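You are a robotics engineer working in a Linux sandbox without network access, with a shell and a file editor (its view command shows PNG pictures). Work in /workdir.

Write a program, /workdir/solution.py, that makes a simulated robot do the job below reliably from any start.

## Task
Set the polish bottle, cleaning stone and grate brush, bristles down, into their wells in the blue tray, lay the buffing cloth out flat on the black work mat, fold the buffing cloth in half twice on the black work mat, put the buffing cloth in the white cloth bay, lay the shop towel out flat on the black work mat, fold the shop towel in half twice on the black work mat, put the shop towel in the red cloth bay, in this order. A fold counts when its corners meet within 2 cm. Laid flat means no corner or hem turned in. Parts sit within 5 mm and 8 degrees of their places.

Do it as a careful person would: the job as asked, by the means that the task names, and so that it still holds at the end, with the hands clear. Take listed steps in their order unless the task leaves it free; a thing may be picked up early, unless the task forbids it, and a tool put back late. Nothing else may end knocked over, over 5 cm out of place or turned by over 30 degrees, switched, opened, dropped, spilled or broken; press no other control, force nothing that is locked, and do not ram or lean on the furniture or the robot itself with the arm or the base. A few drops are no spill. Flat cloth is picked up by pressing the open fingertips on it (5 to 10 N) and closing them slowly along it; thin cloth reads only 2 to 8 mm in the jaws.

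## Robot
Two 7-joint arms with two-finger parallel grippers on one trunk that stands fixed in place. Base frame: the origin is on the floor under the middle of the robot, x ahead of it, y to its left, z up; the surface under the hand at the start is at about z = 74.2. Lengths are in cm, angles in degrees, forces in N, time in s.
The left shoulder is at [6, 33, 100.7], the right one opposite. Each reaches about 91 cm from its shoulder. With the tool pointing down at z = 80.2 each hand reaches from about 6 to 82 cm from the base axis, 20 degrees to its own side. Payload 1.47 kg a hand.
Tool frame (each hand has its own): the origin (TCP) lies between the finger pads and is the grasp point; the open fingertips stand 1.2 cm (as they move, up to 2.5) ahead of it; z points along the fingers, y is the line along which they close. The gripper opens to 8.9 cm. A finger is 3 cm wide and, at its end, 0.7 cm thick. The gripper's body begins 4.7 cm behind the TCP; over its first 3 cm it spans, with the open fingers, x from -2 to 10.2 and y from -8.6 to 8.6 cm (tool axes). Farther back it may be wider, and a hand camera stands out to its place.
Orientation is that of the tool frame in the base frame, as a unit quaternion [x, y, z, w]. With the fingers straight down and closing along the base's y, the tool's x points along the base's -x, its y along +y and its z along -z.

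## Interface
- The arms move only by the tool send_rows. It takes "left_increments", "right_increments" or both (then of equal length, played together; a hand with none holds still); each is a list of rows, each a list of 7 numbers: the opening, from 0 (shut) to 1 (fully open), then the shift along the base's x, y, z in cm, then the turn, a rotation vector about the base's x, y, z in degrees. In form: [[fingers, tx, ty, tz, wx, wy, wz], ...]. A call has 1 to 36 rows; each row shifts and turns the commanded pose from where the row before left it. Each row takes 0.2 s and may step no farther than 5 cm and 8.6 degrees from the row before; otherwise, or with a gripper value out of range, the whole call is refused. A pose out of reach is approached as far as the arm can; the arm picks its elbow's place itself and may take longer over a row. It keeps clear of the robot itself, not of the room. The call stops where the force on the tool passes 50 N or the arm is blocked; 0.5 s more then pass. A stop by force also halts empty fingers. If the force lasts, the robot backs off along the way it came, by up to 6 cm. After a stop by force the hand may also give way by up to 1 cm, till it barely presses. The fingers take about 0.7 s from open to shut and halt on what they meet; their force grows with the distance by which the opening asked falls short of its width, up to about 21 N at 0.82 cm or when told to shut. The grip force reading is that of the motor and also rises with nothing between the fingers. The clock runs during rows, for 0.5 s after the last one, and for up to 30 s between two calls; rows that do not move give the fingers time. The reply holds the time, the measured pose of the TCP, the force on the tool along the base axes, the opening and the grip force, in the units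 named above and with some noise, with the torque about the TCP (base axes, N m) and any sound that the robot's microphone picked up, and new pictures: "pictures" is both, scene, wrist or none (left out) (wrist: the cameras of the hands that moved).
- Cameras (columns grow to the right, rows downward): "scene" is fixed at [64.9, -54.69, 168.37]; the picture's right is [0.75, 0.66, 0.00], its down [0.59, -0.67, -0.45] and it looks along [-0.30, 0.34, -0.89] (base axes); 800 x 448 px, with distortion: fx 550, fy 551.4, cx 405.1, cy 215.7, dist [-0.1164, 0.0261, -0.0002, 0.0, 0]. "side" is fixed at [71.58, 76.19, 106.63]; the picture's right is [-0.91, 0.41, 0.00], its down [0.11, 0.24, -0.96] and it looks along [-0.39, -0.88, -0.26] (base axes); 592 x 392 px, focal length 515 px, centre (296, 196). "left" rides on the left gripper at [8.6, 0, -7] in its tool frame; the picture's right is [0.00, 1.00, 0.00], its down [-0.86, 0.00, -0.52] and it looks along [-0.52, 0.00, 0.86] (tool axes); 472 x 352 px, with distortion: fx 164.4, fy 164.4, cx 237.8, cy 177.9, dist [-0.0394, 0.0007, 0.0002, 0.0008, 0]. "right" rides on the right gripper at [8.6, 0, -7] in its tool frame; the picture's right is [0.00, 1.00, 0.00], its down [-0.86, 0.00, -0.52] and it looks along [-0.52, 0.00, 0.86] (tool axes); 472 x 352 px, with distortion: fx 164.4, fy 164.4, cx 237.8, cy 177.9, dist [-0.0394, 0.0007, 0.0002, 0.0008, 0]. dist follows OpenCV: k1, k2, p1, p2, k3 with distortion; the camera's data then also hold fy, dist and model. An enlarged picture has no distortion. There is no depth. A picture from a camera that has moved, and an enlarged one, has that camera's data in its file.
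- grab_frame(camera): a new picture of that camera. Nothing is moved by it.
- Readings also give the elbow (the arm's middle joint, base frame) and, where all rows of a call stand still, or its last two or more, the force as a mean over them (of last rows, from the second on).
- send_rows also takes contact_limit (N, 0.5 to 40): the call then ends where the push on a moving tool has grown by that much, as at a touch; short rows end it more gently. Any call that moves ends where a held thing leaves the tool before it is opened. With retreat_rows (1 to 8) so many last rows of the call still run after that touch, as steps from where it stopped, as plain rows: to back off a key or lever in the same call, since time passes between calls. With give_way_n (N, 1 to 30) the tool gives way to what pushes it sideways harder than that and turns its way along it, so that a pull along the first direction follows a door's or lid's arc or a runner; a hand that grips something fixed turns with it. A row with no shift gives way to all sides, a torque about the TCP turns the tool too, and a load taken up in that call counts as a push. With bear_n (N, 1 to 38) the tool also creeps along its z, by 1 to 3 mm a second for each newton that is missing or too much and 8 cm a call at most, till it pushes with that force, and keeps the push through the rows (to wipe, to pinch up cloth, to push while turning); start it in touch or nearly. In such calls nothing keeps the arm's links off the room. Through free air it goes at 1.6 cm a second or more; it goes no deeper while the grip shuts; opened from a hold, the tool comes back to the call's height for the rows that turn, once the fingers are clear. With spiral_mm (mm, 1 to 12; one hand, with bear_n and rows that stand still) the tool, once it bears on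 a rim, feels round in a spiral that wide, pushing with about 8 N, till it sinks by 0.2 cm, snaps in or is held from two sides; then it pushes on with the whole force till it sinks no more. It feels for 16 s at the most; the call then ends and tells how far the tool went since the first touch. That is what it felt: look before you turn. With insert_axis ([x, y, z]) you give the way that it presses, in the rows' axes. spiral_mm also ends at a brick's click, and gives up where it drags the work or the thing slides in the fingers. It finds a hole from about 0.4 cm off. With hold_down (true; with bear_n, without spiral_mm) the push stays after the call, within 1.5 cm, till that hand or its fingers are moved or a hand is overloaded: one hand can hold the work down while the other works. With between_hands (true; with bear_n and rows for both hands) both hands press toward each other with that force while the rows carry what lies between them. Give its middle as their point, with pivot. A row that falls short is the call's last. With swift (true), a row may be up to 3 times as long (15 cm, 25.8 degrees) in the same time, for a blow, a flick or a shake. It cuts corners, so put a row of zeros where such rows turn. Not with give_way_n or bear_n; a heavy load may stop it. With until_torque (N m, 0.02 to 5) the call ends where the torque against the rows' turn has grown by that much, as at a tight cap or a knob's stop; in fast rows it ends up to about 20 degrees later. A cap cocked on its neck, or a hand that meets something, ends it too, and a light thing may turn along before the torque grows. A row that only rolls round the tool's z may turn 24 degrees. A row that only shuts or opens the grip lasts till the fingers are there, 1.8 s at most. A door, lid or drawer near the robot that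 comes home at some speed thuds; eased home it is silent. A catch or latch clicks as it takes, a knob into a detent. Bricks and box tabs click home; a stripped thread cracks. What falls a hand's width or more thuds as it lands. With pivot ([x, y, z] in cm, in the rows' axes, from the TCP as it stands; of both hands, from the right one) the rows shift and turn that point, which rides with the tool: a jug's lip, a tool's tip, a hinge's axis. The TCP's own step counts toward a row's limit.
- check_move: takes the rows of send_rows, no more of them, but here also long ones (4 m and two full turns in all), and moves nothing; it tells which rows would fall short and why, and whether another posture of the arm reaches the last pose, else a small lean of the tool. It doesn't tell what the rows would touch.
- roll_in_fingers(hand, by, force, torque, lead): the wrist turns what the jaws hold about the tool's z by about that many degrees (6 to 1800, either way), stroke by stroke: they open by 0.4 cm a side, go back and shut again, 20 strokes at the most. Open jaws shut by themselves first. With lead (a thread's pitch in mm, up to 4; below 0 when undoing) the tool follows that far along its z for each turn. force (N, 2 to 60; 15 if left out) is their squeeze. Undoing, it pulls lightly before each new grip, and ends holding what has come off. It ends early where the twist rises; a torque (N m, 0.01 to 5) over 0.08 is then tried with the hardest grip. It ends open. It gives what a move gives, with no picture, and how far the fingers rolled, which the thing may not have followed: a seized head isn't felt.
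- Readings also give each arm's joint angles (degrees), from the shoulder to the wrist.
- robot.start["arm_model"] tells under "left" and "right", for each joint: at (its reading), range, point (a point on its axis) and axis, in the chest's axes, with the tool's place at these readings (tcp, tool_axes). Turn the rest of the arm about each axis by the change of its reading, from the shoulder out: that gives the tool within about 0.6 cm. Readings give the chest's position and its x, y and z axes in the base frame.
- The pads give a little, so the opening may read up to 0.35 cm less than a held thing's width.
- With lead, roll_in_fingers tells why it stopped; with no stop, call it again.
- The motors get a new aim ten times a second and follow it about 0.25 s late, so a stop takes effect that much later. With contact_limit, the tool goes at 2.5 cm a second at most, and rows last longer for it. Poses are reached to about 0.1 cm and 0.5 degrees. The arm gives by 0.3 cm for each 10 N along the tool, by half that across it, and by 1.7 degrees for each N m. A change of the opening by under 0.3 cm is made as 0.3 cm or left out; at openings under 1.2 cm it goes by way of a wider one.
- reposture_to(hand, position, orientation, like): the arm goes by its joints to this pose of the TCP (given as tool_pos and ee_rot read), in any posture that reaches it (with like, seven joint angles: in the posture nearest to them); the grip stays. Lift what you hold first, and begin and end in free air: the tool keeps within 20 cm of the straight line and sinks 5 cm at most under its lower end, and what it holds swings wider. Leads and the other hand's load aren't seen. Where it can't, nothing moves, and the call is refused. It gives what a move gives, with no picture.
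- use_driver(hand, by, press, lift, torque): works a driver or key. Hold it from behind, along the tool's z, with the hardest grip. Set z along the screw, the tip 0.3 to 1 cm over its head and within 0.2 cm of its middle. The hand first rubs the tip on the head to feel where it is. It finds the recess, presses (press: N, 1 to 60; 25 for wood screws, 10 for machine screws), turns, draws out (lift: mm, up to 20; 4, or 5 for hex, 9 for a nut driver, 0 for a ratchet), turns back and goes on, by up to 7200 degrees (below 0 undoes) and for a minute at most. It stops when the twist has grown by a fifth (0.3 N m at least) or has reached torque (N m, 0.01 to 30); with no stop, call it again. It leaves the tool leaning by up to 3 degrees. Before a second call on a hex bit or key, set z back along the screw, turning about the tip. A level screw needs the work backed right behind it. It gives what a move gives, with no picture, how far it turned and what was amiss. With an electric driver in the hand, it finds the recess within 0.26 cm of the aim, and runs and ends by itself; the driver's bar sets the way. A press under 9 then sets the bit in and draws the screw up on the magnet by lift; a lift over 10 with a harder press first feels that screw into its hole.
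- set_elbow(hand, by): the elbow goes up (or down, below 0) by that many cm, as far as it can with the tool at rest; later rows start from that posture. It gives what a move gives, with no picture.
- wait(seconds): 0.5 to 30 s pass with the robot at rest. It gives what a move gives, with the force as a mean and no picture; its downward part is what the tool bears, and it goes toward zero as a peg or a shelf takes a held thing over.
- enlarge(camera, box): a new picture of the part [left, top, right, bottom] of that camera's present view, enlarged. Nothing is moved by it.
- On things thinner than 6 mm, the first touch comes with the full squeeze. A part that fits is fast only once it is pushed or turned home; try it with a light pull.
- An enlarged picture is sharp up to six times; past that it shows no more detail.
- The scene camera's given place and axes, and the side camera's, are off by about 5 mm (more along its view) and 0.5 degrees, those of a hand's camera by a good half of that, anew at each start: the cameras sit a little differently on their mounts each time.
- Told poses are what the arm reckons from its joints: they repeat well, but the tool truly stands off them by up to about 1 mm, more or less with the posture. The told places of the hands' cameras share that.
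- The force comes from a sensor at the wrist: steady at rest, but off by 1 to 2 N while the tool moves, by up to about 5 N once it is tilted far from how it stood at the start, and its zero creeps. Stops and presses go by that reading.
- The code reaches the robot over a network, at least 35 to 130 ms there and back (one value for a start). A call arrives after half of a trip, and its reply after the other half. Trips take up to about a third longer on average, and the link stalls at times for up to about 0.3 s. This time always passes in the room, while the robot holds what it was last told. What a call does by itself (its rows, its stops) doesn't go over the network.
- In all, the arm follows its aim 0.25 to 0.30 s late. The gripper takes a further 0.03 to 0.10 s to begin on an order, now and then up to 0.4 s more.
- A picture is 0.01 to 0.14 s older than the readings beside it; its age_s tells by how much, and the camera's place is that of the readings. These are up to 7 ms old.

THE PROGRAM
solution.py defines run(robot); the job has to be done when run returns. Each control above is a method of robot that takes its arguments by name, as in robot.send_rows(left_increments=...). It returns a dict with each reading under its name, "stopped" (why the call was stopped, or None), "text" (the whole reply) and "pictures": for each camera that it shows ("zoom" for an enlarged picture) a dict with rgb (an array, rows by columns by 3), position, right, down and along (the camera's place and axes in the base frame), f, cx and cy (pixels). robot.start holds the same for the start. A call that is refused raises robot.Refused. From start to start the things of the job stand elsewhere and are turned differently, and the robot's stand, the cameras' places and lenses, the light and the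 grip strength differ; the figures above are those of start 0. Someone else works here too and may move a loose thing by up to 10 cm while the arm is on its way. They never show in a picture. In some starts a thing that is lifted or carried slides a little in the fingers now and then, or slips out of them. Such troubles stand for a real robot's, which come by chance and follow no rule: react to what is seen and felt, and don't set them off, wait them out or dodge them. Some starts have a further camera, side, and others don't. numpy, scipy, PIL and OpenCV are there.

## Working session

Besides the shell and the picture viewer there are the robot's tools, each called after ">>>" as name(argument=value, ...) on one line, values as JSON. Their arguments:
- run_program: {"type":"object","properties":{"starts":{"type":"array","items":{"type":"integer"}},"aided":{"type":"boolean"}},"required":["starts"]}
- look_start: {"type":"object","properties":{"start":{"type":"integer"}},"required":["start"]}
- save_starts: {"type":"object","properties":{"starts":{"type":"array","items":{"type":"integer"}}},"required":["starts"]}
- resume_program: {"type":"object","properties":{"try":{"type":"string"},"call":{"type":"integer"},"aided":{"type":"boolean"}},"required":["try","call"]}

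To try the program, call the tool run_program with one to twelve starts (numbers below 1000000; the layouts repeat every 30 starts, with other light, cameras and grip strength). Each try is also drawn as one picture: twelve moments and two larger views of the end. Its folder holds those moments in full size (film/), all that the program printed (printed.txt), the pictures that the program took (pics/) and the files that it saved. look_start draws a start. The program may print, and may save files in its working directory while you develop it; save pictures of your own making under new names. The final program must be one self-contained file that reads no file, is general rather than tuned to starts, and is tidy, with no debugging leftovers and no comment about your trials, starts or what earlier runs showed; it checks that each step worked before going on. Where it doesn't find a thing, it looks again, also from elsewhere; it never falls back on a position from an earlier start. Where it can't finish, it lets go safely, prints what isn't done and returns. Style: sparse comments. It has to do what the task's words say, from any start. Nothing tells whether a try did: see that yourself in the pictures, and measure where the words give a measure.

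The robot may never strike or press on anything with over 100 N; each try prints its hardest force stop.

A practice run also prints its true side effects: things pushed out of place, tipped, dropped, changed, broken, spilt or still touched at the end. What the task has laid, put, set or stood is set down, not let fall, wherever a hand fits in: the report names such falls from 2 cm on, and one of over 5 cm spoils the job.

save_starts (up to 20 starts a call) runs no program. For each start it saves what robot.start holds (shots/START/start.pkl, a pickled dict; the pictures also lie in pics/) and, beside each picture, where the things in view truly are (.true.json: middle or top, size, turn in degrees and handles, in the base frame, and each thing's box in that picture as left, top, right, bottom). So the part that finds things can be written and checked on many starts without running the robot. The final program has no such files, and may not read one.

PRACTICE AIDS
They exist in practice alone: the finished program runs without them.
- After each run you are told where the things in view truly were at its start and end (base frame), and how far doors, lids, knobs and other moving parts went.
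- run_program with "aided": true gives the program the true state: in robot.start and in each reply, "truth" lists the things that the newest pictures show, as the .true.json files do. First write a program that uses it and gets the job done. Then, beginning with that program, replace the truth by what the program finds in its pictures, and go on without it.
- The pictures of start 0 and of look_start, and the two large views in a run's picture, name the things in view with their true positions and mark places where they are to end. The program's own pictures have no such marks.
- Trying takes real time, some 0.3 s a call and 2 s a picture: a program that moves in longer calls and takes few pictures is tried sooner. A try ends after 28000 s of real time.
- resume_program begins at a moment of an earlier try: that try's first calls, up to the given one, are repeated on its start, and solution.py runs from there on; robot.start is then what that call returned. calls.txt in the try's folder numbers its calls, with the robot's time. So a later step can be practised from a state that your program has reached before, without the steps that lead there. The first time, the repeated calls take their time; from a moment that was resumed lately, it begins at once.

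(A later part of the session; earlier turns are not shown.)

View /workdir/view/m.png

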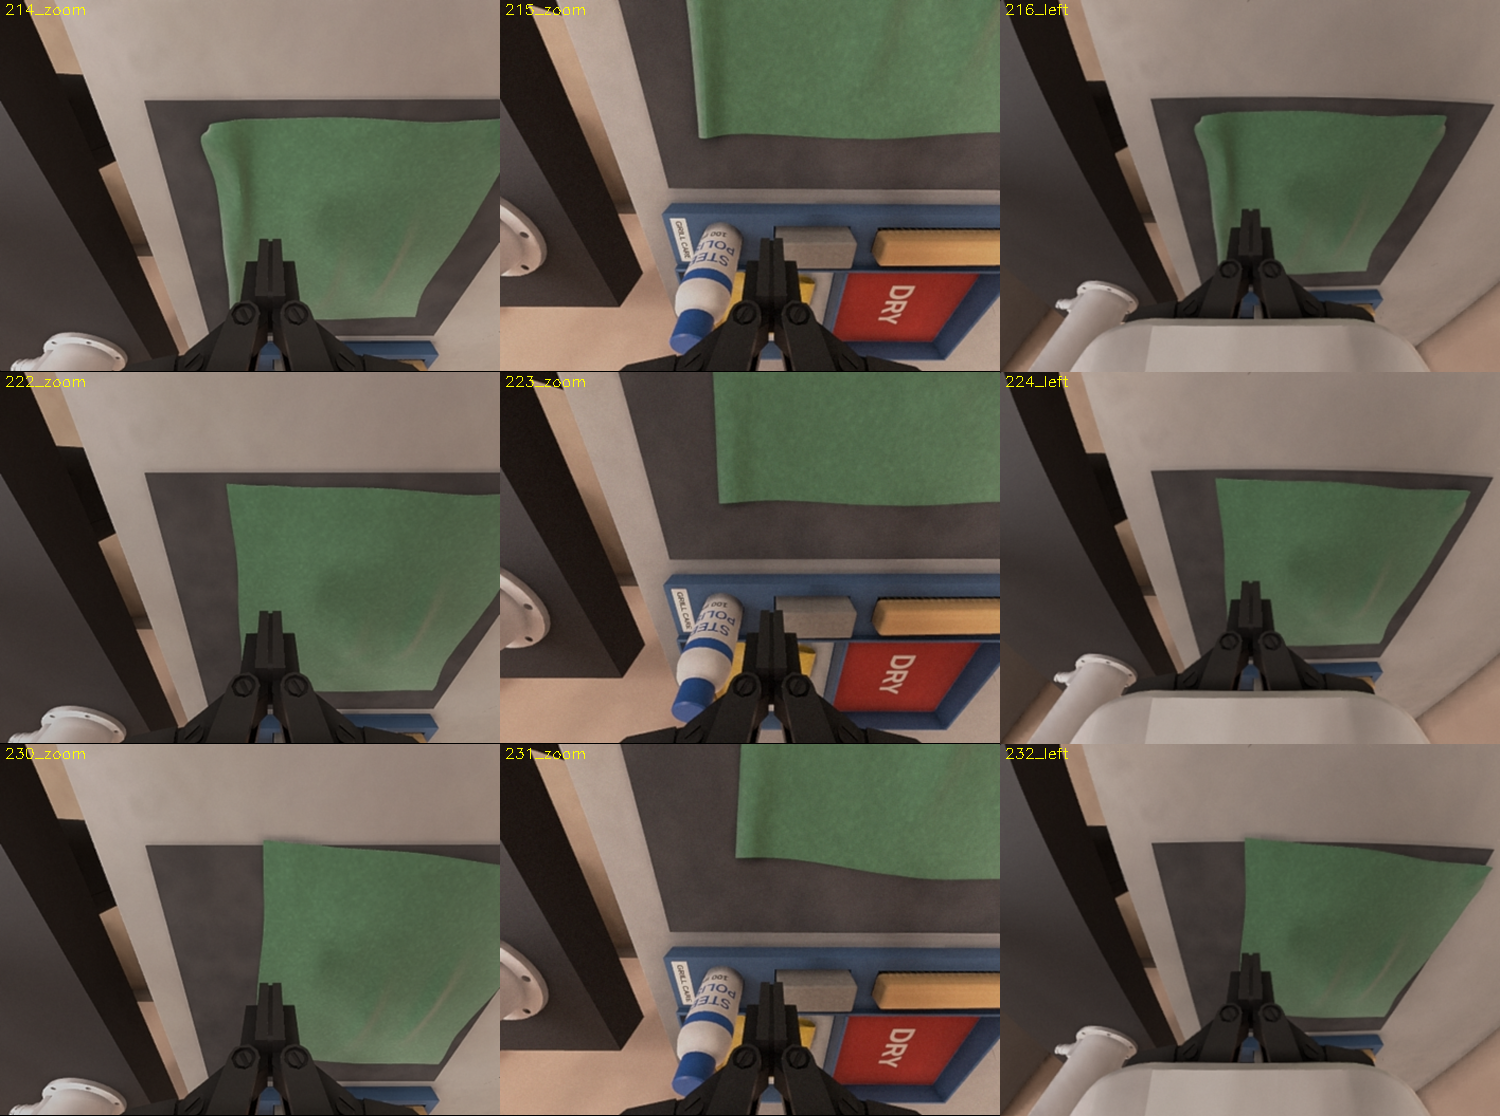

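```bash
cd /workdir; ls; ls dev; wc -l dev/*.py; cat dev/lib1.py
```

```text
dev
pics
runs
shots
solution.py
start0
view
e1.py
e10.py
e11.py
e12.py
e13.py
e14.py
e15.py
e16.py
e17.py
e18.py
e19.py
e2.py
e20.py
e21.py
e22.py
e23.py
e24.py
e25.py
e26.py
e27.py
e28.py
e3.py
e4.py
e5.py
e6.py
e7.py
e8.py
e9.py
geo.py
last.sh
lib0.py
lib1.py
mont.py
mt.py
ov.py
show.sh
summ.py
summ2.py
t1.py
zm.sh
   21 dev/e1.py
   18 dev/e10.py
   10 dev/e11.py
   11 dev/e12.py
   12 dev/e13.py
   17 dev/e14.py
    3 dev/e15.py
   10 dev/e16.py
    6 dev/e17.py
    9 dev/e18.py
   18 dev/e19.py
    4 dev/e2.py
    6 dev/e20.py
   14 dev/e21.py
   16 dev/e22.py
    7 dev/e23.py
   14 dev/e24.py
   19 dev/e25.py
    7 dev/e26.py
   15 dev/e27.py
    9 dev/e28.py
   13 dev/e3.py
   12 dev/e4.py
   16 dev/e5.py
    8 dev/e6.py
    8 dev/e7.py
   11 dev/e8.py
   13 dev/e9.py
   17 dev/geo.py
   61 dev/lib0.py
  321 dev/lib1.py
    9 dev/mont.py
   14 dev/mt.py
   15 dev/ov.py
    9 dev/summ.py
   10 dev/summ2.py
   11 dev/t1.py
  794 total
import numpy as np, cv2, time, pickle, os
from scipy.spatial.transform import Rotation as Rot
np.set_printoptions(precision=2, suppress=True, linewidth=200)
DOWN = np.diag([-1., 1., -1.])
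H = ('left', 'right')
SH = {'left': np.array([6, 33.]), 'right': np.array([6, -33.])}
def Rz(a): return Rot.from_euler('z', a, degrees=True).as_matrix()
def ori(yaw, lean=(0, 0)):
    "lean: horizontal vector, direction in which the fingers point, length in degrees"
    return Rot.from_rotvec([lean[1], -lean[0], 0], degrees=True).as_matrix() @ Rz(yaw) @ DOWN
def heading(h, p):
    d = np.array(p[:2]) - SH[h]; return np.degrees(np.arctan2(d[1], d[0]))
def pick_yaw(h, p, yaw, period=180, near=None):
    hd = heading(h, p); lo, hi = (hd + 5, hd + 340) if h == 'left' else (hd - 340, hd - 5)
    c = [yaw + k * period for k in range(-8, 9) if lo <= yaw + k * period <= hi]
    return min(c, key=lambda a: abs(a - (near if near is not None else (lo + hi) / 2)))
class Bot:
    def __init__(s, robot):
        s.r = robot; s.last = robot.start; s.truth = {}; s.t0 = time.time()
        s.grip = {h: 1. if robot.start[h + '_opening'] > 8.5 else (0. if robot.start[h + '_opening'] < 1 else robot.start[h + '_opening'] / 8.9) for h in H}
        s.take(robot.start); s.n = 0
    def take(s, r):
        if 'left_tool_pos' in r: s.last = r
        for t in r.get('truth', []) or []: s.truth[t['name']] = t
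        return r
    def pos(s, h): return np.array(s.last[h + '_tool_pos'], float)
    def R(s, h): return Rot.from_quat(s.last[h + '_ee_rot']).as_matrix()
    def lean(s, h):
        z = s.R(h)[:, 2]; n = np.hypot(z[0], z[1])
        return z[:2] / max(n, 1e-9) * np.degrees(np.arctan2(n, -z[2]))
    def yaw(s, h):
        x = (ori(0, s.lean(h)) @ DOWN).T @ s.R(h)[:, 0]; a = np.degrees(np.arctan2(-x[1], -x[0]))
        j7 = s.last[h + '_joint angles'][6]; hd = heading(h, s.pos(h))
        guess = hd + 177 + j7 if h == 'left' else hd - 165 - j7
        return a + 360 * round((guess - a) / 360)
    def show(s, tag, hs=H):
        r = s.last
        print(tag, 't', r['time_s'], f'real {time.time()-s.t0:.0f}', 'stop', r['stopped'] and r['stopped'][28:60], *[f"| {h[0]} {s.pos(h)} yaw {s.yaw(h):.1f} F {r[h+'_ft_force']} op {r[h+'_opening']} gf {r[h+'_gripper_force']}" for h in hs])
    def rows(s, **kw):
        n = max(len(kw.get(h + '_increments', [])) for h in H)
        for i in range(0, n, 36):
            k = dict(kw)
            for h in H:
                if h + '_increments' in k:
                    k[h + '_increments'] = [[float(v) for v in row] for row in k[h + '_increments'][i:i + 36]]
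                    s.grip[h] = k[h + '_increments'][-1][0]
            r = s.take(s.r.send_rows(**k))
            if r['stopped']: break
        return r
    def path(s, paths, step=4., turn=8., **kw):
        "paths: hand -> list of dict(p, yaw, lean, g, n)"
        out = {h: [] for h in paths}
        cur = {h: dict(p=s.pos(h), yaw=s.yaw(h), lean=s.lean(h), g=s.grip[h]) for h in paths}
        for i in range(len(next(iter(paths.values())))):
            nxt = {}; n = 1
            for h, p in paths.items():
                c = cur[h]; q = dict(c); q.update({k: (np.array(v, float) if k in ('p', 'lean') else v) for k, v in p[i].items() if v is not None})
                if 'd' in q: q['p'] = q['p'] + q.pop('d')
                if 'z' in q: q['p'] = np.r_[q['p'][:2], q.pop('z')]
                n = max(n, q.pop('n', 1), int(np.ceil(np.linalg.norm(q['p'] - c['p']) / step - 1e-6)), int(np.ceil((abs(q['yaw'] - c['yaw']) + np.linalg.norm(q['lean'] - c['lean'])) / turn)))
                nxt[h] = q
            for h, q in nxt.items():
                c = cur[h]; R0 = ori(c['yaw'], c['lean'])
                for k in range(1, n + 1):
                    t = k / n; R1 = ori(c['yaw'] + t * (q['yaw'] - c['yaw']), c['lean'] + t * (q['lean'] - c['lean']))
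                    out[h].append([c['g'] + t * (q['g'] - c['g']), *((q['p'] - c['p']) / n), *Rot.from_matrix(R1 @ R0.T).as_rotvec(degrees=True)]); R0 = R1
                    out[h][-1][0] = min(1, max(0, out[h][-1][0]))
            cur = nxt
        r = s.rows(**{h + '_increments': v for h, v in out.items()}, **kw)
        if not r['stopped'] and 'bear_n' not in kw and max(np.linalg.norm(s.pos(h) - cur[h]['p']) for h in cur) > .9: print('SHORT', {h: (cur[h]['p'], s.pos(h)) for h in cur}, r['text'][:900])
        return r
    def go(s, h, *pts, **kw): return s.path({h: list(pts)}, **kw)
    def keep(s, name, p, r):
        if name: pickle.dump(dict(p, truth=r.get('truth'), pose={k: v for k, v in s.last.items() if k != 'pictures'}), open(f'{name}.pkl', 'wb'))
        return p
    def snap(s, cam, name=None):
        r = s.take(s.r.grab_frame(camera=cam)); return s.keep(name, r['pictures'][cam], r)
    def zoom(s, cam, box, name=None):
        r = s.take(s.r.enlarge(camera=cam, box=[int(v) for v in box])); return s.keep(name, r['pictures']['zoom'], r)
    def zoom_at(s, cam, X, rad, name=None):
        p = s.r.start['pictures'].get(cam) if s.r.start.get('pictures') else None
        if p is None:
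            s.cams = getattr(s, 'cams', {})
            if cam not in s.cams: s.cams[cam] = s.snap(cam)
            p = s.cams[cam]
        d = np.array(X) - p['position']; z = d @ p['along']; u = p['cx'] + p['f'] * (d @ p['right']) / z; v = p['cy'] + p['f'] * (d @ p['down']) / z
        w = p['f'] * rad / z; hh, ww = p['rgb'].shape[:2]; k = hh / ww
        return s.zoom(cam, [max(0, u - w), max(0, v - w * k), min(ww, u + w), min(hh, v + w * k)], name)
    def cloth(s, name, tag=''):
        t = s.truth[name]; print('   ', tag, name, t['centre'], 'own', t['own_corners'], 'open', t['lies_open'], 'top', t['top_z'], {k: v for k, v in t.items() if k not in ('name', 'centre', 'own_corners', 'lies_open', 'top_z', 'box', 'corners')})
D = dict
def aided_parts(b):
    T = b.truth; tr = np.array(T['care kit tray']['centre'][:2]); h = 'right'
    b.path({'left': [D(p=[35, 40, 104], yaw=90)]})
    for name, off, zg, w in (('polish bottle', (-12.95, 9.5), 81.5, 3.8), ('cleaning stone', (-4.05, 9.55), 78.4, 3.1), ('grate brush', (9.2, 9.55), 78.4, 2.9)):
      for attempt in range(4):
        b.snap('scene'); b.snap('right')
        t = T[name]; c = np.array(t['centre'][:2]); well = tr + off
        y1 = pick_yaw(h, well, 0)
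        y0 = pick_yaw(h, c, t['yaw'] + 90, near=y1) if name != 'polish bottle' else y1
        g = (w + 2.4) / 8.9
        b.go(h, D(z=94), D(p=[*c, 94], yaw=y0, g=g)); b.snap('right')
        if np.linalg.norm(np.array(T[name]['centre'][:2]) - c) > .3: print('moved', T[name]); continue
        b.go(h, D(z=zg + 3), D(z=zg, n=3)); b.show('at ' + name, [h])
        b.go(h, D(g=0, n=3), D(n=2)); b.show('shut', [h])
        r = b.go(h, D(z=zg + 6), D(p=[*well, zg + 6], yaw=y1), D(z=zg + 2.5)); b.show('over', [h])
        if r['stopped']: b.go(h, D(z=94)); b.snap('right'); print(T[name]); continue
        b.go(h, D(p=[*well, zg - .5], yaw=y1, lean=(0, 0), n=6), contact_limit=4); b.show('down', [h])
        b.go(h, D(g=(w + 1) / 8.9, n=2), D(n=2), D(z=94))
        b.snap('right'); print(T[name]); break
def tip(w): return 2.52 - 5.4 + np.sqrt(5.4 ** 2 - ((w - 1.9) / 2) ** 2)
def both(b, pts, half, cy, yaws=(270, -270), **kw):
    return b.path({h: [D(p=[q[0], cy + s * half, q[1]], yaw=y, lean=(0, 0), **(q[2] if len(q) > 2 else {})) for q in pts] for h, s, y in zip(H, (1, -1), yaws)}, **kw)
ZB = [100, 60, 372, 260]
def shut(b, h):
    for k in range(3):
        b.rows(**{h + '_increments': [[0] * 7]})
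        if b.last[h + '_gripper_force'] > 12: return
        print('weak', b.last[h + '_opening'], b.last[h + '_gripper_force'])
        b.rows(**{h + '_increments': [[(b.last[h + '_opening'] + .4) / 8.9] + [0] * 6]})
def plough(b, spots, w=3.8, z=74.2, thick=.1, force=5, share=1., n=4, high=81, mid=1.55, lean0=None, zoom=False):
    "spots: hand -> (inner pad xy, unit vector to the outer finger, yaw)"
    tilt = np.degrees(thick / (w + .7)); P = {}
    for h, (inner, out, yaw) in spots.items():
        out = np.array(out, float); lean = -out * tilt + (lean0[h] if lean0 else 0)
        P[h] = (np.array(inner) + out * w / 2 - lean * np.pi / 180 * tip(w), out, yaw, lean)
    b.path({h: [D(z=max(high, b.pos(h)[2])), D(p=[*c, high], yaw=yaw, g=w / 8.9, lean=lean), D(z=z + thick + tip(w) + .8)] for h, (c, out, yaw, lean) in P.items()})
    for h, (c, out, yaw, lean) in P.items():
        b.go(h, D(p=[*c, z + tip(w) - .6], yaw=yaw, lean=lean, n=6), contact_limit=3)
        if zoom: b.zoom(h, ZB)
        k = -(share - .5) * np.r_[out, 0]
        b.go(h, D(n=2), D(g=mid / 8.9, d=k * (w - mid), n=n), bear_n=force)
        if zoom: b.zoom(h, ZB)
        shut(b, h); b.show('pinched', [h])
        if zoom: b.zoom(h, ZB)
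SS = list(zip(H, (1, -1)))
def pinch(b, spots, w=3.5, z=74.3, force=6, share=1., n=6, high=81, mid=.7, lean0=None, tilt=0):
    "spots: hand -> (inner pad xy, unit vector to the outer finger, yaw)"
    P = {}
    for h, (inner, out, yaw) in spots.items():
        out = np.array(out, float); lean = -out * tilt + (np.array(lean0[h]) if lean0 else 0)
        P[h] = (np.array(inner) + out * w / 2, out, yaw, lean)
    b.path({h: [D(z=max(high, b.pos(h)[2])), D(p=[*c, high], yaw=yaw, g=w / 8.9, lean=lean), D(z=z + tip(w) + .8), D(z=z + tip(w) + .05, n=2)] for h, (c, out, yaw, lean) in P.items()})
    b.path({h: [D(n=3), D(g=mid / 8.9, d=-(share - .5) * np.r_[out, 0] * (w - mid), n=n)] for h, (c, out, yaw, lean) in P.items()}, bear_n=force); b.show('half', list(P))
    b.path({h: [D(g=0)] for h in P})
    for h in P:
        if b.last[h + '_gripper_force'] < 9:
            print('weak0', b.last[h + '_opening'], b.last[h + '_gripper_force']); b.go(h, D(g=(b.last[h + '_opening'] + .4) / 8.9)); b.go(h, D(g=0))
    b.show('pinched', list(P))
def taut(b, most=2.5, back=.25):
    u = b.pos('left') - b.pos('right'); d0 = np.linalg.norm(u); u /= d0
    b.path({h: [D(d=s * u * most / 2, n=int(most / .25))] for h, s in SS}, contact_limit=2); b.show('taut')
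    F = (np.array(b.last['right_ft_force']) - b.last['left_ft_force']) @ u / 2
    b.path({h: [D(d=-s * u * max(0, F - .5) * .04, n=2)] for h, s in SS}); b.show('eased')
    d = np.linalg.norm(b.pos('left') - b.pos('right')); print('span', d0, d); return d / 2
def lay_flat(b, N, mx, my):
    Y = (180, -180); w = 4.2; m = 1.1
    b.path({h: [D(z=96)] for h in H}); both(b, [(42, 96)], 13, 22, Y); b.snap('left'); b.cloth(N)
    c = np.array(b.truth[N]['own_corners'])[:, :2]; u = (c[3] - c[2]) / np.linalg.norm(c[3] - c[2]); o = np.array([u[1], -u[0]]); a = np.degrees(np.arctan2(-u[0], u[1]))
    pinch(b, {'left': (c[3] - (w + m) * u - 1.2 * o, u, 180 + a), 'right': (c[2] + (w + m) * u - 1.2 * o, -u, -180 + a)}, z=74.1, w=w, n=8)
    if min(b.last[h + '_opening'] for h in H) < .1: return
    half = np.linalg.norm(b.pos('left') - b.pos('right')) / 2; cy = (b.pos('left') + b.pos('right'))[1] / 2
    both(b, [(45, 80)], half, cy, Y); half = taut(b)
    both(b, [(43, 86), (35, 104)], half, cy, Y); b.cloth(N)
    both(b, [(mx - 15, 103), (mx - 15, 103, D(n=3))], half, my, Y); b.snap('scene'); b.cloth(N)
    both(b, [(mx - 11.5, 99.5), (mx + 7, 81.5), (mx + 12, 78.4)], half, my, Y, step=2); b.show('laid')
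    both(b, [(mx + 12.6, 76.9, D(n=4))], half - .5, my, Y, step=2)
    b.path({h: [D(n=1), D(g=(w + .3) / 8.9, d=[0, s * (.55 + (w + .1) / 2), 0], n=7)] for h, s in SS}, bear_n=3); b.show('open')
    b.path({h: [D(d=[0, 0, 3])] for h in H}); both(b, [(mx + 4, 92)], 13, my, Y); b.snap('left'); b.cloth(N)
    return True
def fold1(b, N, mx, my):
    Y = (270, -270); w = 4.6
    both(b, [(mx, 88)], 13, my, Y)
    c = np.array(b.truth[N]['own_corners'])[:, :2]; L = (c[0] + c[3]) / 2; R = (c[1] + c[2]) / 2
    pinch(b, {'left': (L + [-w / 2, -1.6], (1, 0), 270), 'right': (R + [-w / 2, 1.6], (1, 0), -270)}, share=.5, w=w, n=9)
    if min(b.last[h + '_opening'] for h in H) < .1: return
    half = np.linalg.norm(b.pos('left') - b.pos('right')) / 2; cy = (b.pos('left') + b.pos('right'))[1] / 2; x = L[0]
    both(b, [(x, 79)], half, cy, Y); half = taut(b)
    both(b, [(x, 91), (mx - 13, 94, D(n=6)), (mx - 13, 90.3, D(n=4))], half, cy, Y, step=3); b.snap('scene'); b.cloth(N)
    pts = [(mx - 8, 88.2, 0), (mx - 4, 85, 10), (mx + 2, 80.5, 25), (mx + 6.5, 77.2, 35)]
    b.path({h: [D(p=[q[0], cy + s * half, q[1]], lean=(-q[2], 0)) for q in pts] for h, s in SS}, step=1.5); b.show('laid')
    b.path({h: [D(g=1.6 / 8.9, d=[.6, 0, .3], n=2), D(d=[3, 0, 1.5], n=3)] for h, s in SS})
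    b.path({h: [D(d=[0, 0, 3])] for h in H}); both(b, [(mx + 2, 88)], 11, my, Y); b.snap('left'); b.snap('right'); b.cloth(N)
    return True
def corner_tcp(P, o, th, w):
    o = np.array(o, float); s, c = np.sin(np.radians(th)), np.cos(np.radians(th))
    return np.array(P) - tip(w) * np.r_[-o * s, -c] - 1.5 * np.r_[o * c, -s]
def pinch2(b, spots, w=4.6, force=6, n=9, mid=.7, high=83):
    "spots: hand -> (low corner xyz, outward, lean angle, yaw)"
    P = {h: (corner_tcp(p, o, th, w), -np.array(o, float) * th, y) for h, (p, o, th, y) in spots.items()}
    b.path({h: [D(z=max(high, b.pos(h)[2])), D(p=[*c[:2], high], yaw=y, g=w / 8.9, lean=l), D(p=c + [0, 0, .8]), D(p=c + [0, 0, .05], n=2)] for h, (c, l, y) in P.items()}); b.show('at', list(P))
    b.path({h: [D(n=3), D(g=mid / 8.9, n=n)] for h in P}, bear_n=force); b.show('half', list(P))
    b.path({h: [D(g=0)] for h in P})
    for h in P:
        if b.last[h + '_gripper_force'] < 9:
            print('weak0', b.last[h + '_opening'], b.last[h + '_gripper_force']); b.go(h, D(g=(b.last[h + '_opening'] + .4) / 8.9)); b.go(h, D(g=0))
    b.show('pinched', list(P))
def fold2_lay(b, N, my, dy=1):
    P0 = {h: b.pos(h) for h in H}; L0 = {h: b.lean(h) for h in H}
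    b.path({h: [D(d=[0, 0, 4])] for h in H}, step=2); b.zoom('right', ZB); b.zoom('left', ZB)
    b.path({h: [D(d=[0, 0, 10])] for h in H}, step=2); b.show('up'); b.zoom('right', ZB); b.zoom('left', ZB); b.cloth(N)
    pts = [(-8, 15, 0), (-8, 13.5, 0), (-3, 11.4, 0), (1, 8.2, 10), (7, 3.7, 20), (11.5, .6, 25)]
    b.path({h: [D(p=[P0[h][0], my + dy * q[0], P0[h][2] + q[1]], lean=L0[h] + (0, -dy * q[2])) for q in pts] for h in H}, step=1.5); b.show('laid'); b.zoom('right', ZB); b.cloth(N)
    b.path({h: [D(g=1.8 / 8.9, d=[0, dy * .6, .3], n=2), D(d=[0, dy * 3, 1.5], n=3)] for h, s in SS})
    b.path({h: [D(d=[0, 0, 3]), D(d=[s * 3, s * 10, 6])] for h, s in SS}); b.snap('left'); b.snap('right'); b.cloth(N)
def lay_flat(b, N, mx, my, rel=2.5):
    Y = (270, -90); w = 4.4; m = 3.3
    b.path({h: [D(z=96)] for h in H}); both(b, [(42, 96)], 13, 22, Y); b.snap('left'); b.cloth(N)
    c = np.array(b.truth[N]['own_corners'])[:, :2]; u = (c[3] - c[2]) / np.linalg.norm(c[3] - c[2]); o = np.array([u[1], -u[0]]); a = np.degrees(np.arctan2(-u[0], u[1]))
    pinch(b, {'left': (c[3] - 1.7 * u - m * o, o, 270 + a), 'right': (c[2] + 1.7 * u - m * o, o, -90 + a)}, z=74.1, w=w, n=9, tilt=1.2); b.zoom('left', ZB); b.zoom('right', ZB)
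    if min(b.last[h + '_opening'] for h in H) < .1: return
    half = np.linalg.norm(b.pos('left') - b.pos('right')) / 2; cy = (b.pos('left') + b.pos('right'))[1] / 2
    both(b, [(43, 80)], half, cy, Y); half = taut(b, 3)
    both(b, [(42, 86), (35, 104)], half, cy, Y)
    both(b, [(mx - 18, 104), (mx - 18, 104, D(n=3))], half, my, Y); b.cloth(N)
    both(b, [(mx - 13, 101.5), (mx + 5, 84), (mx + 11, 76.8 + rel)], half, my, Y, step=2); b.show('laid'); b.zoom('left', ZB); b.cloth(N)
    b.path({h: [D(g=4 / 8.9, d=[2, 0, 0]), D(d=[1, 0, 1], n=2)] for h in H}); b.zoom('left', ZB); b.zoom('right', ZB)
    both(b, [(mx + 4, 92)], 13, my, Y); b.snap('right'); b.cloth(N)
    return True
def press_drag(b, spots, force=3, w=0., z=74.3):
    "spots: hand -> (xy, shift, yaw)"
    b.path({h: [D(z=max(81, b.pos(h)[2])), D(p=[*p, 81], yaw=y, g=w / 8.9, lean=(0, 0)), D(z=z + tip(max(w, 1.9)) + .8), D(z=z + tip(max(w, 1.9)) + .05, n=2)] for h, (p, d, y) in spots.items()})
    n = int(max(np.linalg.norm(d) for p, d, y in spots.values()) / .5) + 1
    b.path({h: [D(n=2), D(d=[*d, 0], n=n)] for h, (p, d, y) in spots.items()}, bear_n=force); b.show('dragged', list(spots))
    b.path({h: [D(d=[0, 0, .6], n=2), D(d=[0, 0, 4])] for h in spots})
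def fold1(b, N, mx, my, xc):
    Y = (270, -90); w = 4.6
    both(b, [(mx, 86)], 13, my, Y); b.snap('right')
    c = np.array(b.truth[N]['own_corners'])[:, :2]; L = (c[0] + c[3]) / 2; R = (c[1] + c[2]) / 2
    pinch(b, {'left': (L + [-w / 2, -1.6], (1, 0), 270), 'right': (R + [-w / 2, 1.6], (1, 0), -90)}, share=.5, w=w, n=9); b.snap('left'); b.cloth(N)
    if min(b.last[h + '_opening'] for h in H) < .1: return
    half = np.linalg.norm(b.pos('left') - b.pos('right')) / 2; cy = (b.pos('left') + b.pos('right'))[1] / 2; x = L[0]
    both(b, [(x, 79)], half, cy, Y); half = taut(b)
    both(b, [(x, 91), (xc - 19.5, 94, D(n=6)), (xc - 19.5, 90.3, D(n=4))], half, cy, Y, step=3); b.snap('scene'); b.cloth(N)
    pts = [(xc - 14.5, 88.2, 0), (xc - 10.5, 85, 10), (xc - 4.5, 80.5, 25), (xc, 77.2, 35)]
    b.path({h: [D(p=[q[0], cy + s * half, q[1]], lean=(-q[2], 0)) for q in pts] for h, s in SS}, step=1.5); b.show('laid')
    b.path({h: [D(g=1.6 / 8.9, d=[.6, 0, .3], n=2), D(d=[3, 0, 1.5], n=3)] for h, s in SS})
    b.path({h: [D(d=[0, 0, 3])] for h in H}); both(b, [(xc - 6, 92)], 12, my, Y); b.snap('right'); b.cloth(N)
    return True
def finish_grip(b, hands):
    b.path({h: [D(d=-.22 * b.R(h)[:, 2], n=2)] for h in hands}); b.path({h: [D(g=0)] for h in hands})
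    for k in range(3):
        weak = [h for h in hands if b.last[h + '_gripper_force'] < 11]
        if not weak: break
        print('weak', [(b.last[h + '_opening'], b.last[h + '_gripper_force']) for h in weak])
        b.path({h: [D(g=(b.last[h + '_opening'] + .4) / 8.9)] for h in weak}); b.path({h: [D(g=0)] for h in weak})
    b.show('pinched', hands)
def pinch(b, spots, w=4.6, z=74.3, force=6.5, share=1., n=9, high=81, mid=.7, tilt=0):
    P = {}
    for h, (inner, out, yaw) in spots.items():
        out = np.array(out, float); P[h] = (np.array(inner) + out * w / 2, out, yaw, -out * tilt)
    b.path({h: [D(z=max(high, b.pos(h)[2])), D(p=[*c, high], yaw=yaw, g=w / 8.9, lean=lean), D(z=z + tip(w) + .8), D(z=z + tip(w) + .05, n=2)] for h, (c, out, yaw, lean) in P.items()})
    b.path({h: [D(n=3), D(g=mid / 8.9, d=-(share - .5) * np.r_[out, 0] * (w - mid), n=n)] for h, (c, out, yaw, lean) in P.items()}, bear_n=force); b.show('half', list(P))
    finish_grip(b, list(P))
def pinch2(b, spots, w=4.6, force=6, n=9, mid=.7, high=83):
    P = {h: (corner_tcp(p, o, th, w), -np.array(o, float) * th, y) for h, (p, o, th, y) in spots.items()}
    b.path({h: [D(z=max(high, b.pos(h)[2])), D(p=[*c[:2], high], yaw=y, g=w / 8.9, lean=l), D(p=c + [0, 0, .8]), D(p=c + [0, 0, .05], n=2)] for h, (c, l, y) in P.items()})
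    b.path({h: [D(n=3), D(g=mid / 8.9, n=n)] for h in P}, bear_n=force); b.show('half', list(P))
    finish_grip(b, list(P))
def fold2_lay(b, N, yc, dy=1):
    "yc: where the crease ends"
    P0 = {h: b.pos(h) for h in H}; L0 = {h: b.lean(h) for h in H}
    b.path({h: [D(d=[0, 0, 3])] for h in H}, step=2); taut(b, 1.5); b.zoom('right', ZB); b.zoom('left', ZB); P1 = {h: b.pos(h) for h in H}
    b.path({h: [D(z=P0[h][2] + 14.2)] for h in H}, step=2); b.show('up'); b.zoom('right', ZB); b.zoom('left', ZB); b.cloth(N)
    pts = [(-18, 15, 10), (-18, 13.4, 10), (-13.5, 11.4, 10), (-9.5, 8.2, 12), (-4, 3.7, 20), (0, .6, 28)]
    b.path({h: [D(p=[P1[h][0], yc + dy * q[0], P0[h][2] + q[1]], lean=L0[h] + (0, -dy * q[2])) for q in pts] for h in H}, step=1.5); b.show('laid'); b.zoom('right', ZB); b.cloth(N)
    if b.pos('left')[2] > 80: print(b.last['text']); return
    b.path({h: [D(g=1.8 / 8.9, d=[0, dy * .6, .3], n=2), D(d=[0, dy * 3, 1.5], n=3)] for h, s in SS})
    b.path({h: [D(d=[0, 0, 3]), D(d=[s * 1, s * 10, 8], lean=(0, 0))] for h, s in SS}); b.snap('left'); b.snap('right'); b.cloth(N)
def tcp_for(P, lean, yaw, w, out, side=None):
    "TCP such that the tip of the finger opposite to `out` has its inner face at P; side: which edge of the finger (unit xy) or None for its middle"
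    R = ori(yaw, lean); y = R[:, 1] * np.sign(R[:2, 1] @ out); q = R[:, 2] * tip(max(w, 1.9)) - y * w / 2
    if side is not None: q = q + 1.5 * R[:, 0] * np.sign(R[:2, 0] @ side)
    return np.array(P) - q
def plough2(b, spots, w=4.4, drop=.3, force=6, n=9, mid=.8, high=83, z=74.2, each=False):
    "spots: hand -> (inner pad xy, out, side, side lean, yaw)"
    def pose(h, w):
        p, out, side, th, yaw = spots[h]; out = np.array(out, float); side = np.array(side, float)
        lean = -out * min(np.degrees(drop / (w + .7)), 9) - side * th
        return tcp_for([*p, z + drop], lean, yaw, w, out, side if th else None), lean, yaw
    P = {h: pose(h, w) for h in spots}
    b.path({h: [D(z=max(high, b.pos(h)[2])), D(p=[*c[:2], high], yaw=y, g=w / 8.9, lean=l), D(p=c + [0, 0, .8]), D(p=c + [0, 0, .05], n=2)] for h, (c, l, y) in P.items()}); b.show('at', list(P))
    ws = np.linspace(w, mid, n + 1); rows = {}
    for h in spots:
        Q = [pose(h, v) for v in ws]
        rows[h] = [D(n=3)] + [D(d=[*(Q[i + 1][0] - Q[i][0])[:2], 0], lean=Q[i + 1][1], g=ws[i + 1] / 8.9) for i in range(n)]
    if each:
        for i in range(0, n + 1, 3):
            b.path({h: v[i:i + 3] for h, v in rows.items()}, bear_n=force)
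            for h in spots: b.zoom(h, ZB)
    else: b.path(rows, bear_n=force)
    b.show('half', list(P))
    finish_grip(b, list(P))
def plough2(b, spots, w=4.4, drop=.16, force=6, n=9, mid=.7, high=83, z=74.1, each=False, most=3.5):
    "spots: hand -> (inner pad xy, out, side, side lean, yaw)"
    def pose(h, w):
        p, out, side, th, yaw = spots[h]; out = np.array(out, float); side = np.array(side, float)
        dr = drop[h] if isinstance(drop, dict) else drop
        lean = -out * min(np.degrees(dr / (w + .7)), most) - side * th
        return tcp_for([*p, z + dr], lean, yaw, w, out, side if th else None), lean, yaw
    def tell(tag):
        b.show(tag, list(spots))
        for h in spots:
            out = np.array(spots[h][1], float); T = np.array(b.last[h + '_wrist_torque']) - T0[h]; F = np.array(b.last[h + '_ft_force']) - F0[h]
            T = T - np.cross(b.R(h)[:, 2] * .025, F)
            print('     tilt', round(-b.lean(h) @ out, 2), 'cop toward outer', round(100 * (T[0] * out[1] - T[1] * out[0]) / max(F[2], 1), 2), 'F', F)
    P = {h: pose(h, w) for h in spots}
    b.path({h: [D(z=max(high, b.pos(h)[2])), D(p=[*c[:2], high], yaw=y, g=w / 8.9, lean=l), D(p=c + [0, 0, .8])] for h, (c, l, y) in P.items()})
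    b.path({h: [D(p=c + [0, 0, .25], yaw=y, lean=l, n=2), D(n=2)] for h, (c, l, y) in P.items()})
    T0 = {h: np.array(b.last[h + '_wrist_torque']) for h in spots}; F0 = {h: np.array(b.last[h + '_ft_force']) for h in spots}; tell('at')
    ws = np.linspace(w, mid, n + 1); rows = {}
    for h in spots:
        Q = [pose(h, v) for v in ws]
        rows[h] = [D(n=3)] + [D(d=[*(Q[i + 1][0] - Q[i][0])[:2], 0], lean=Q[i + 1][1], g=ws[i + 1] / 8.9) for i in range(n)]
    if each:
        for i, j in ((0, 1), (1, 4), (4, 7), (7, 20)):
            b.path({h: v[i:j] + [D(n=2)] for h, v in rows.items()}, bear_n=force); tell('step')
            for h in spots: b.zoom(h, ZB)
    else: b.path(rows, bear_n=force)
    tell('half')
    finish_grip(b, list(P))
```

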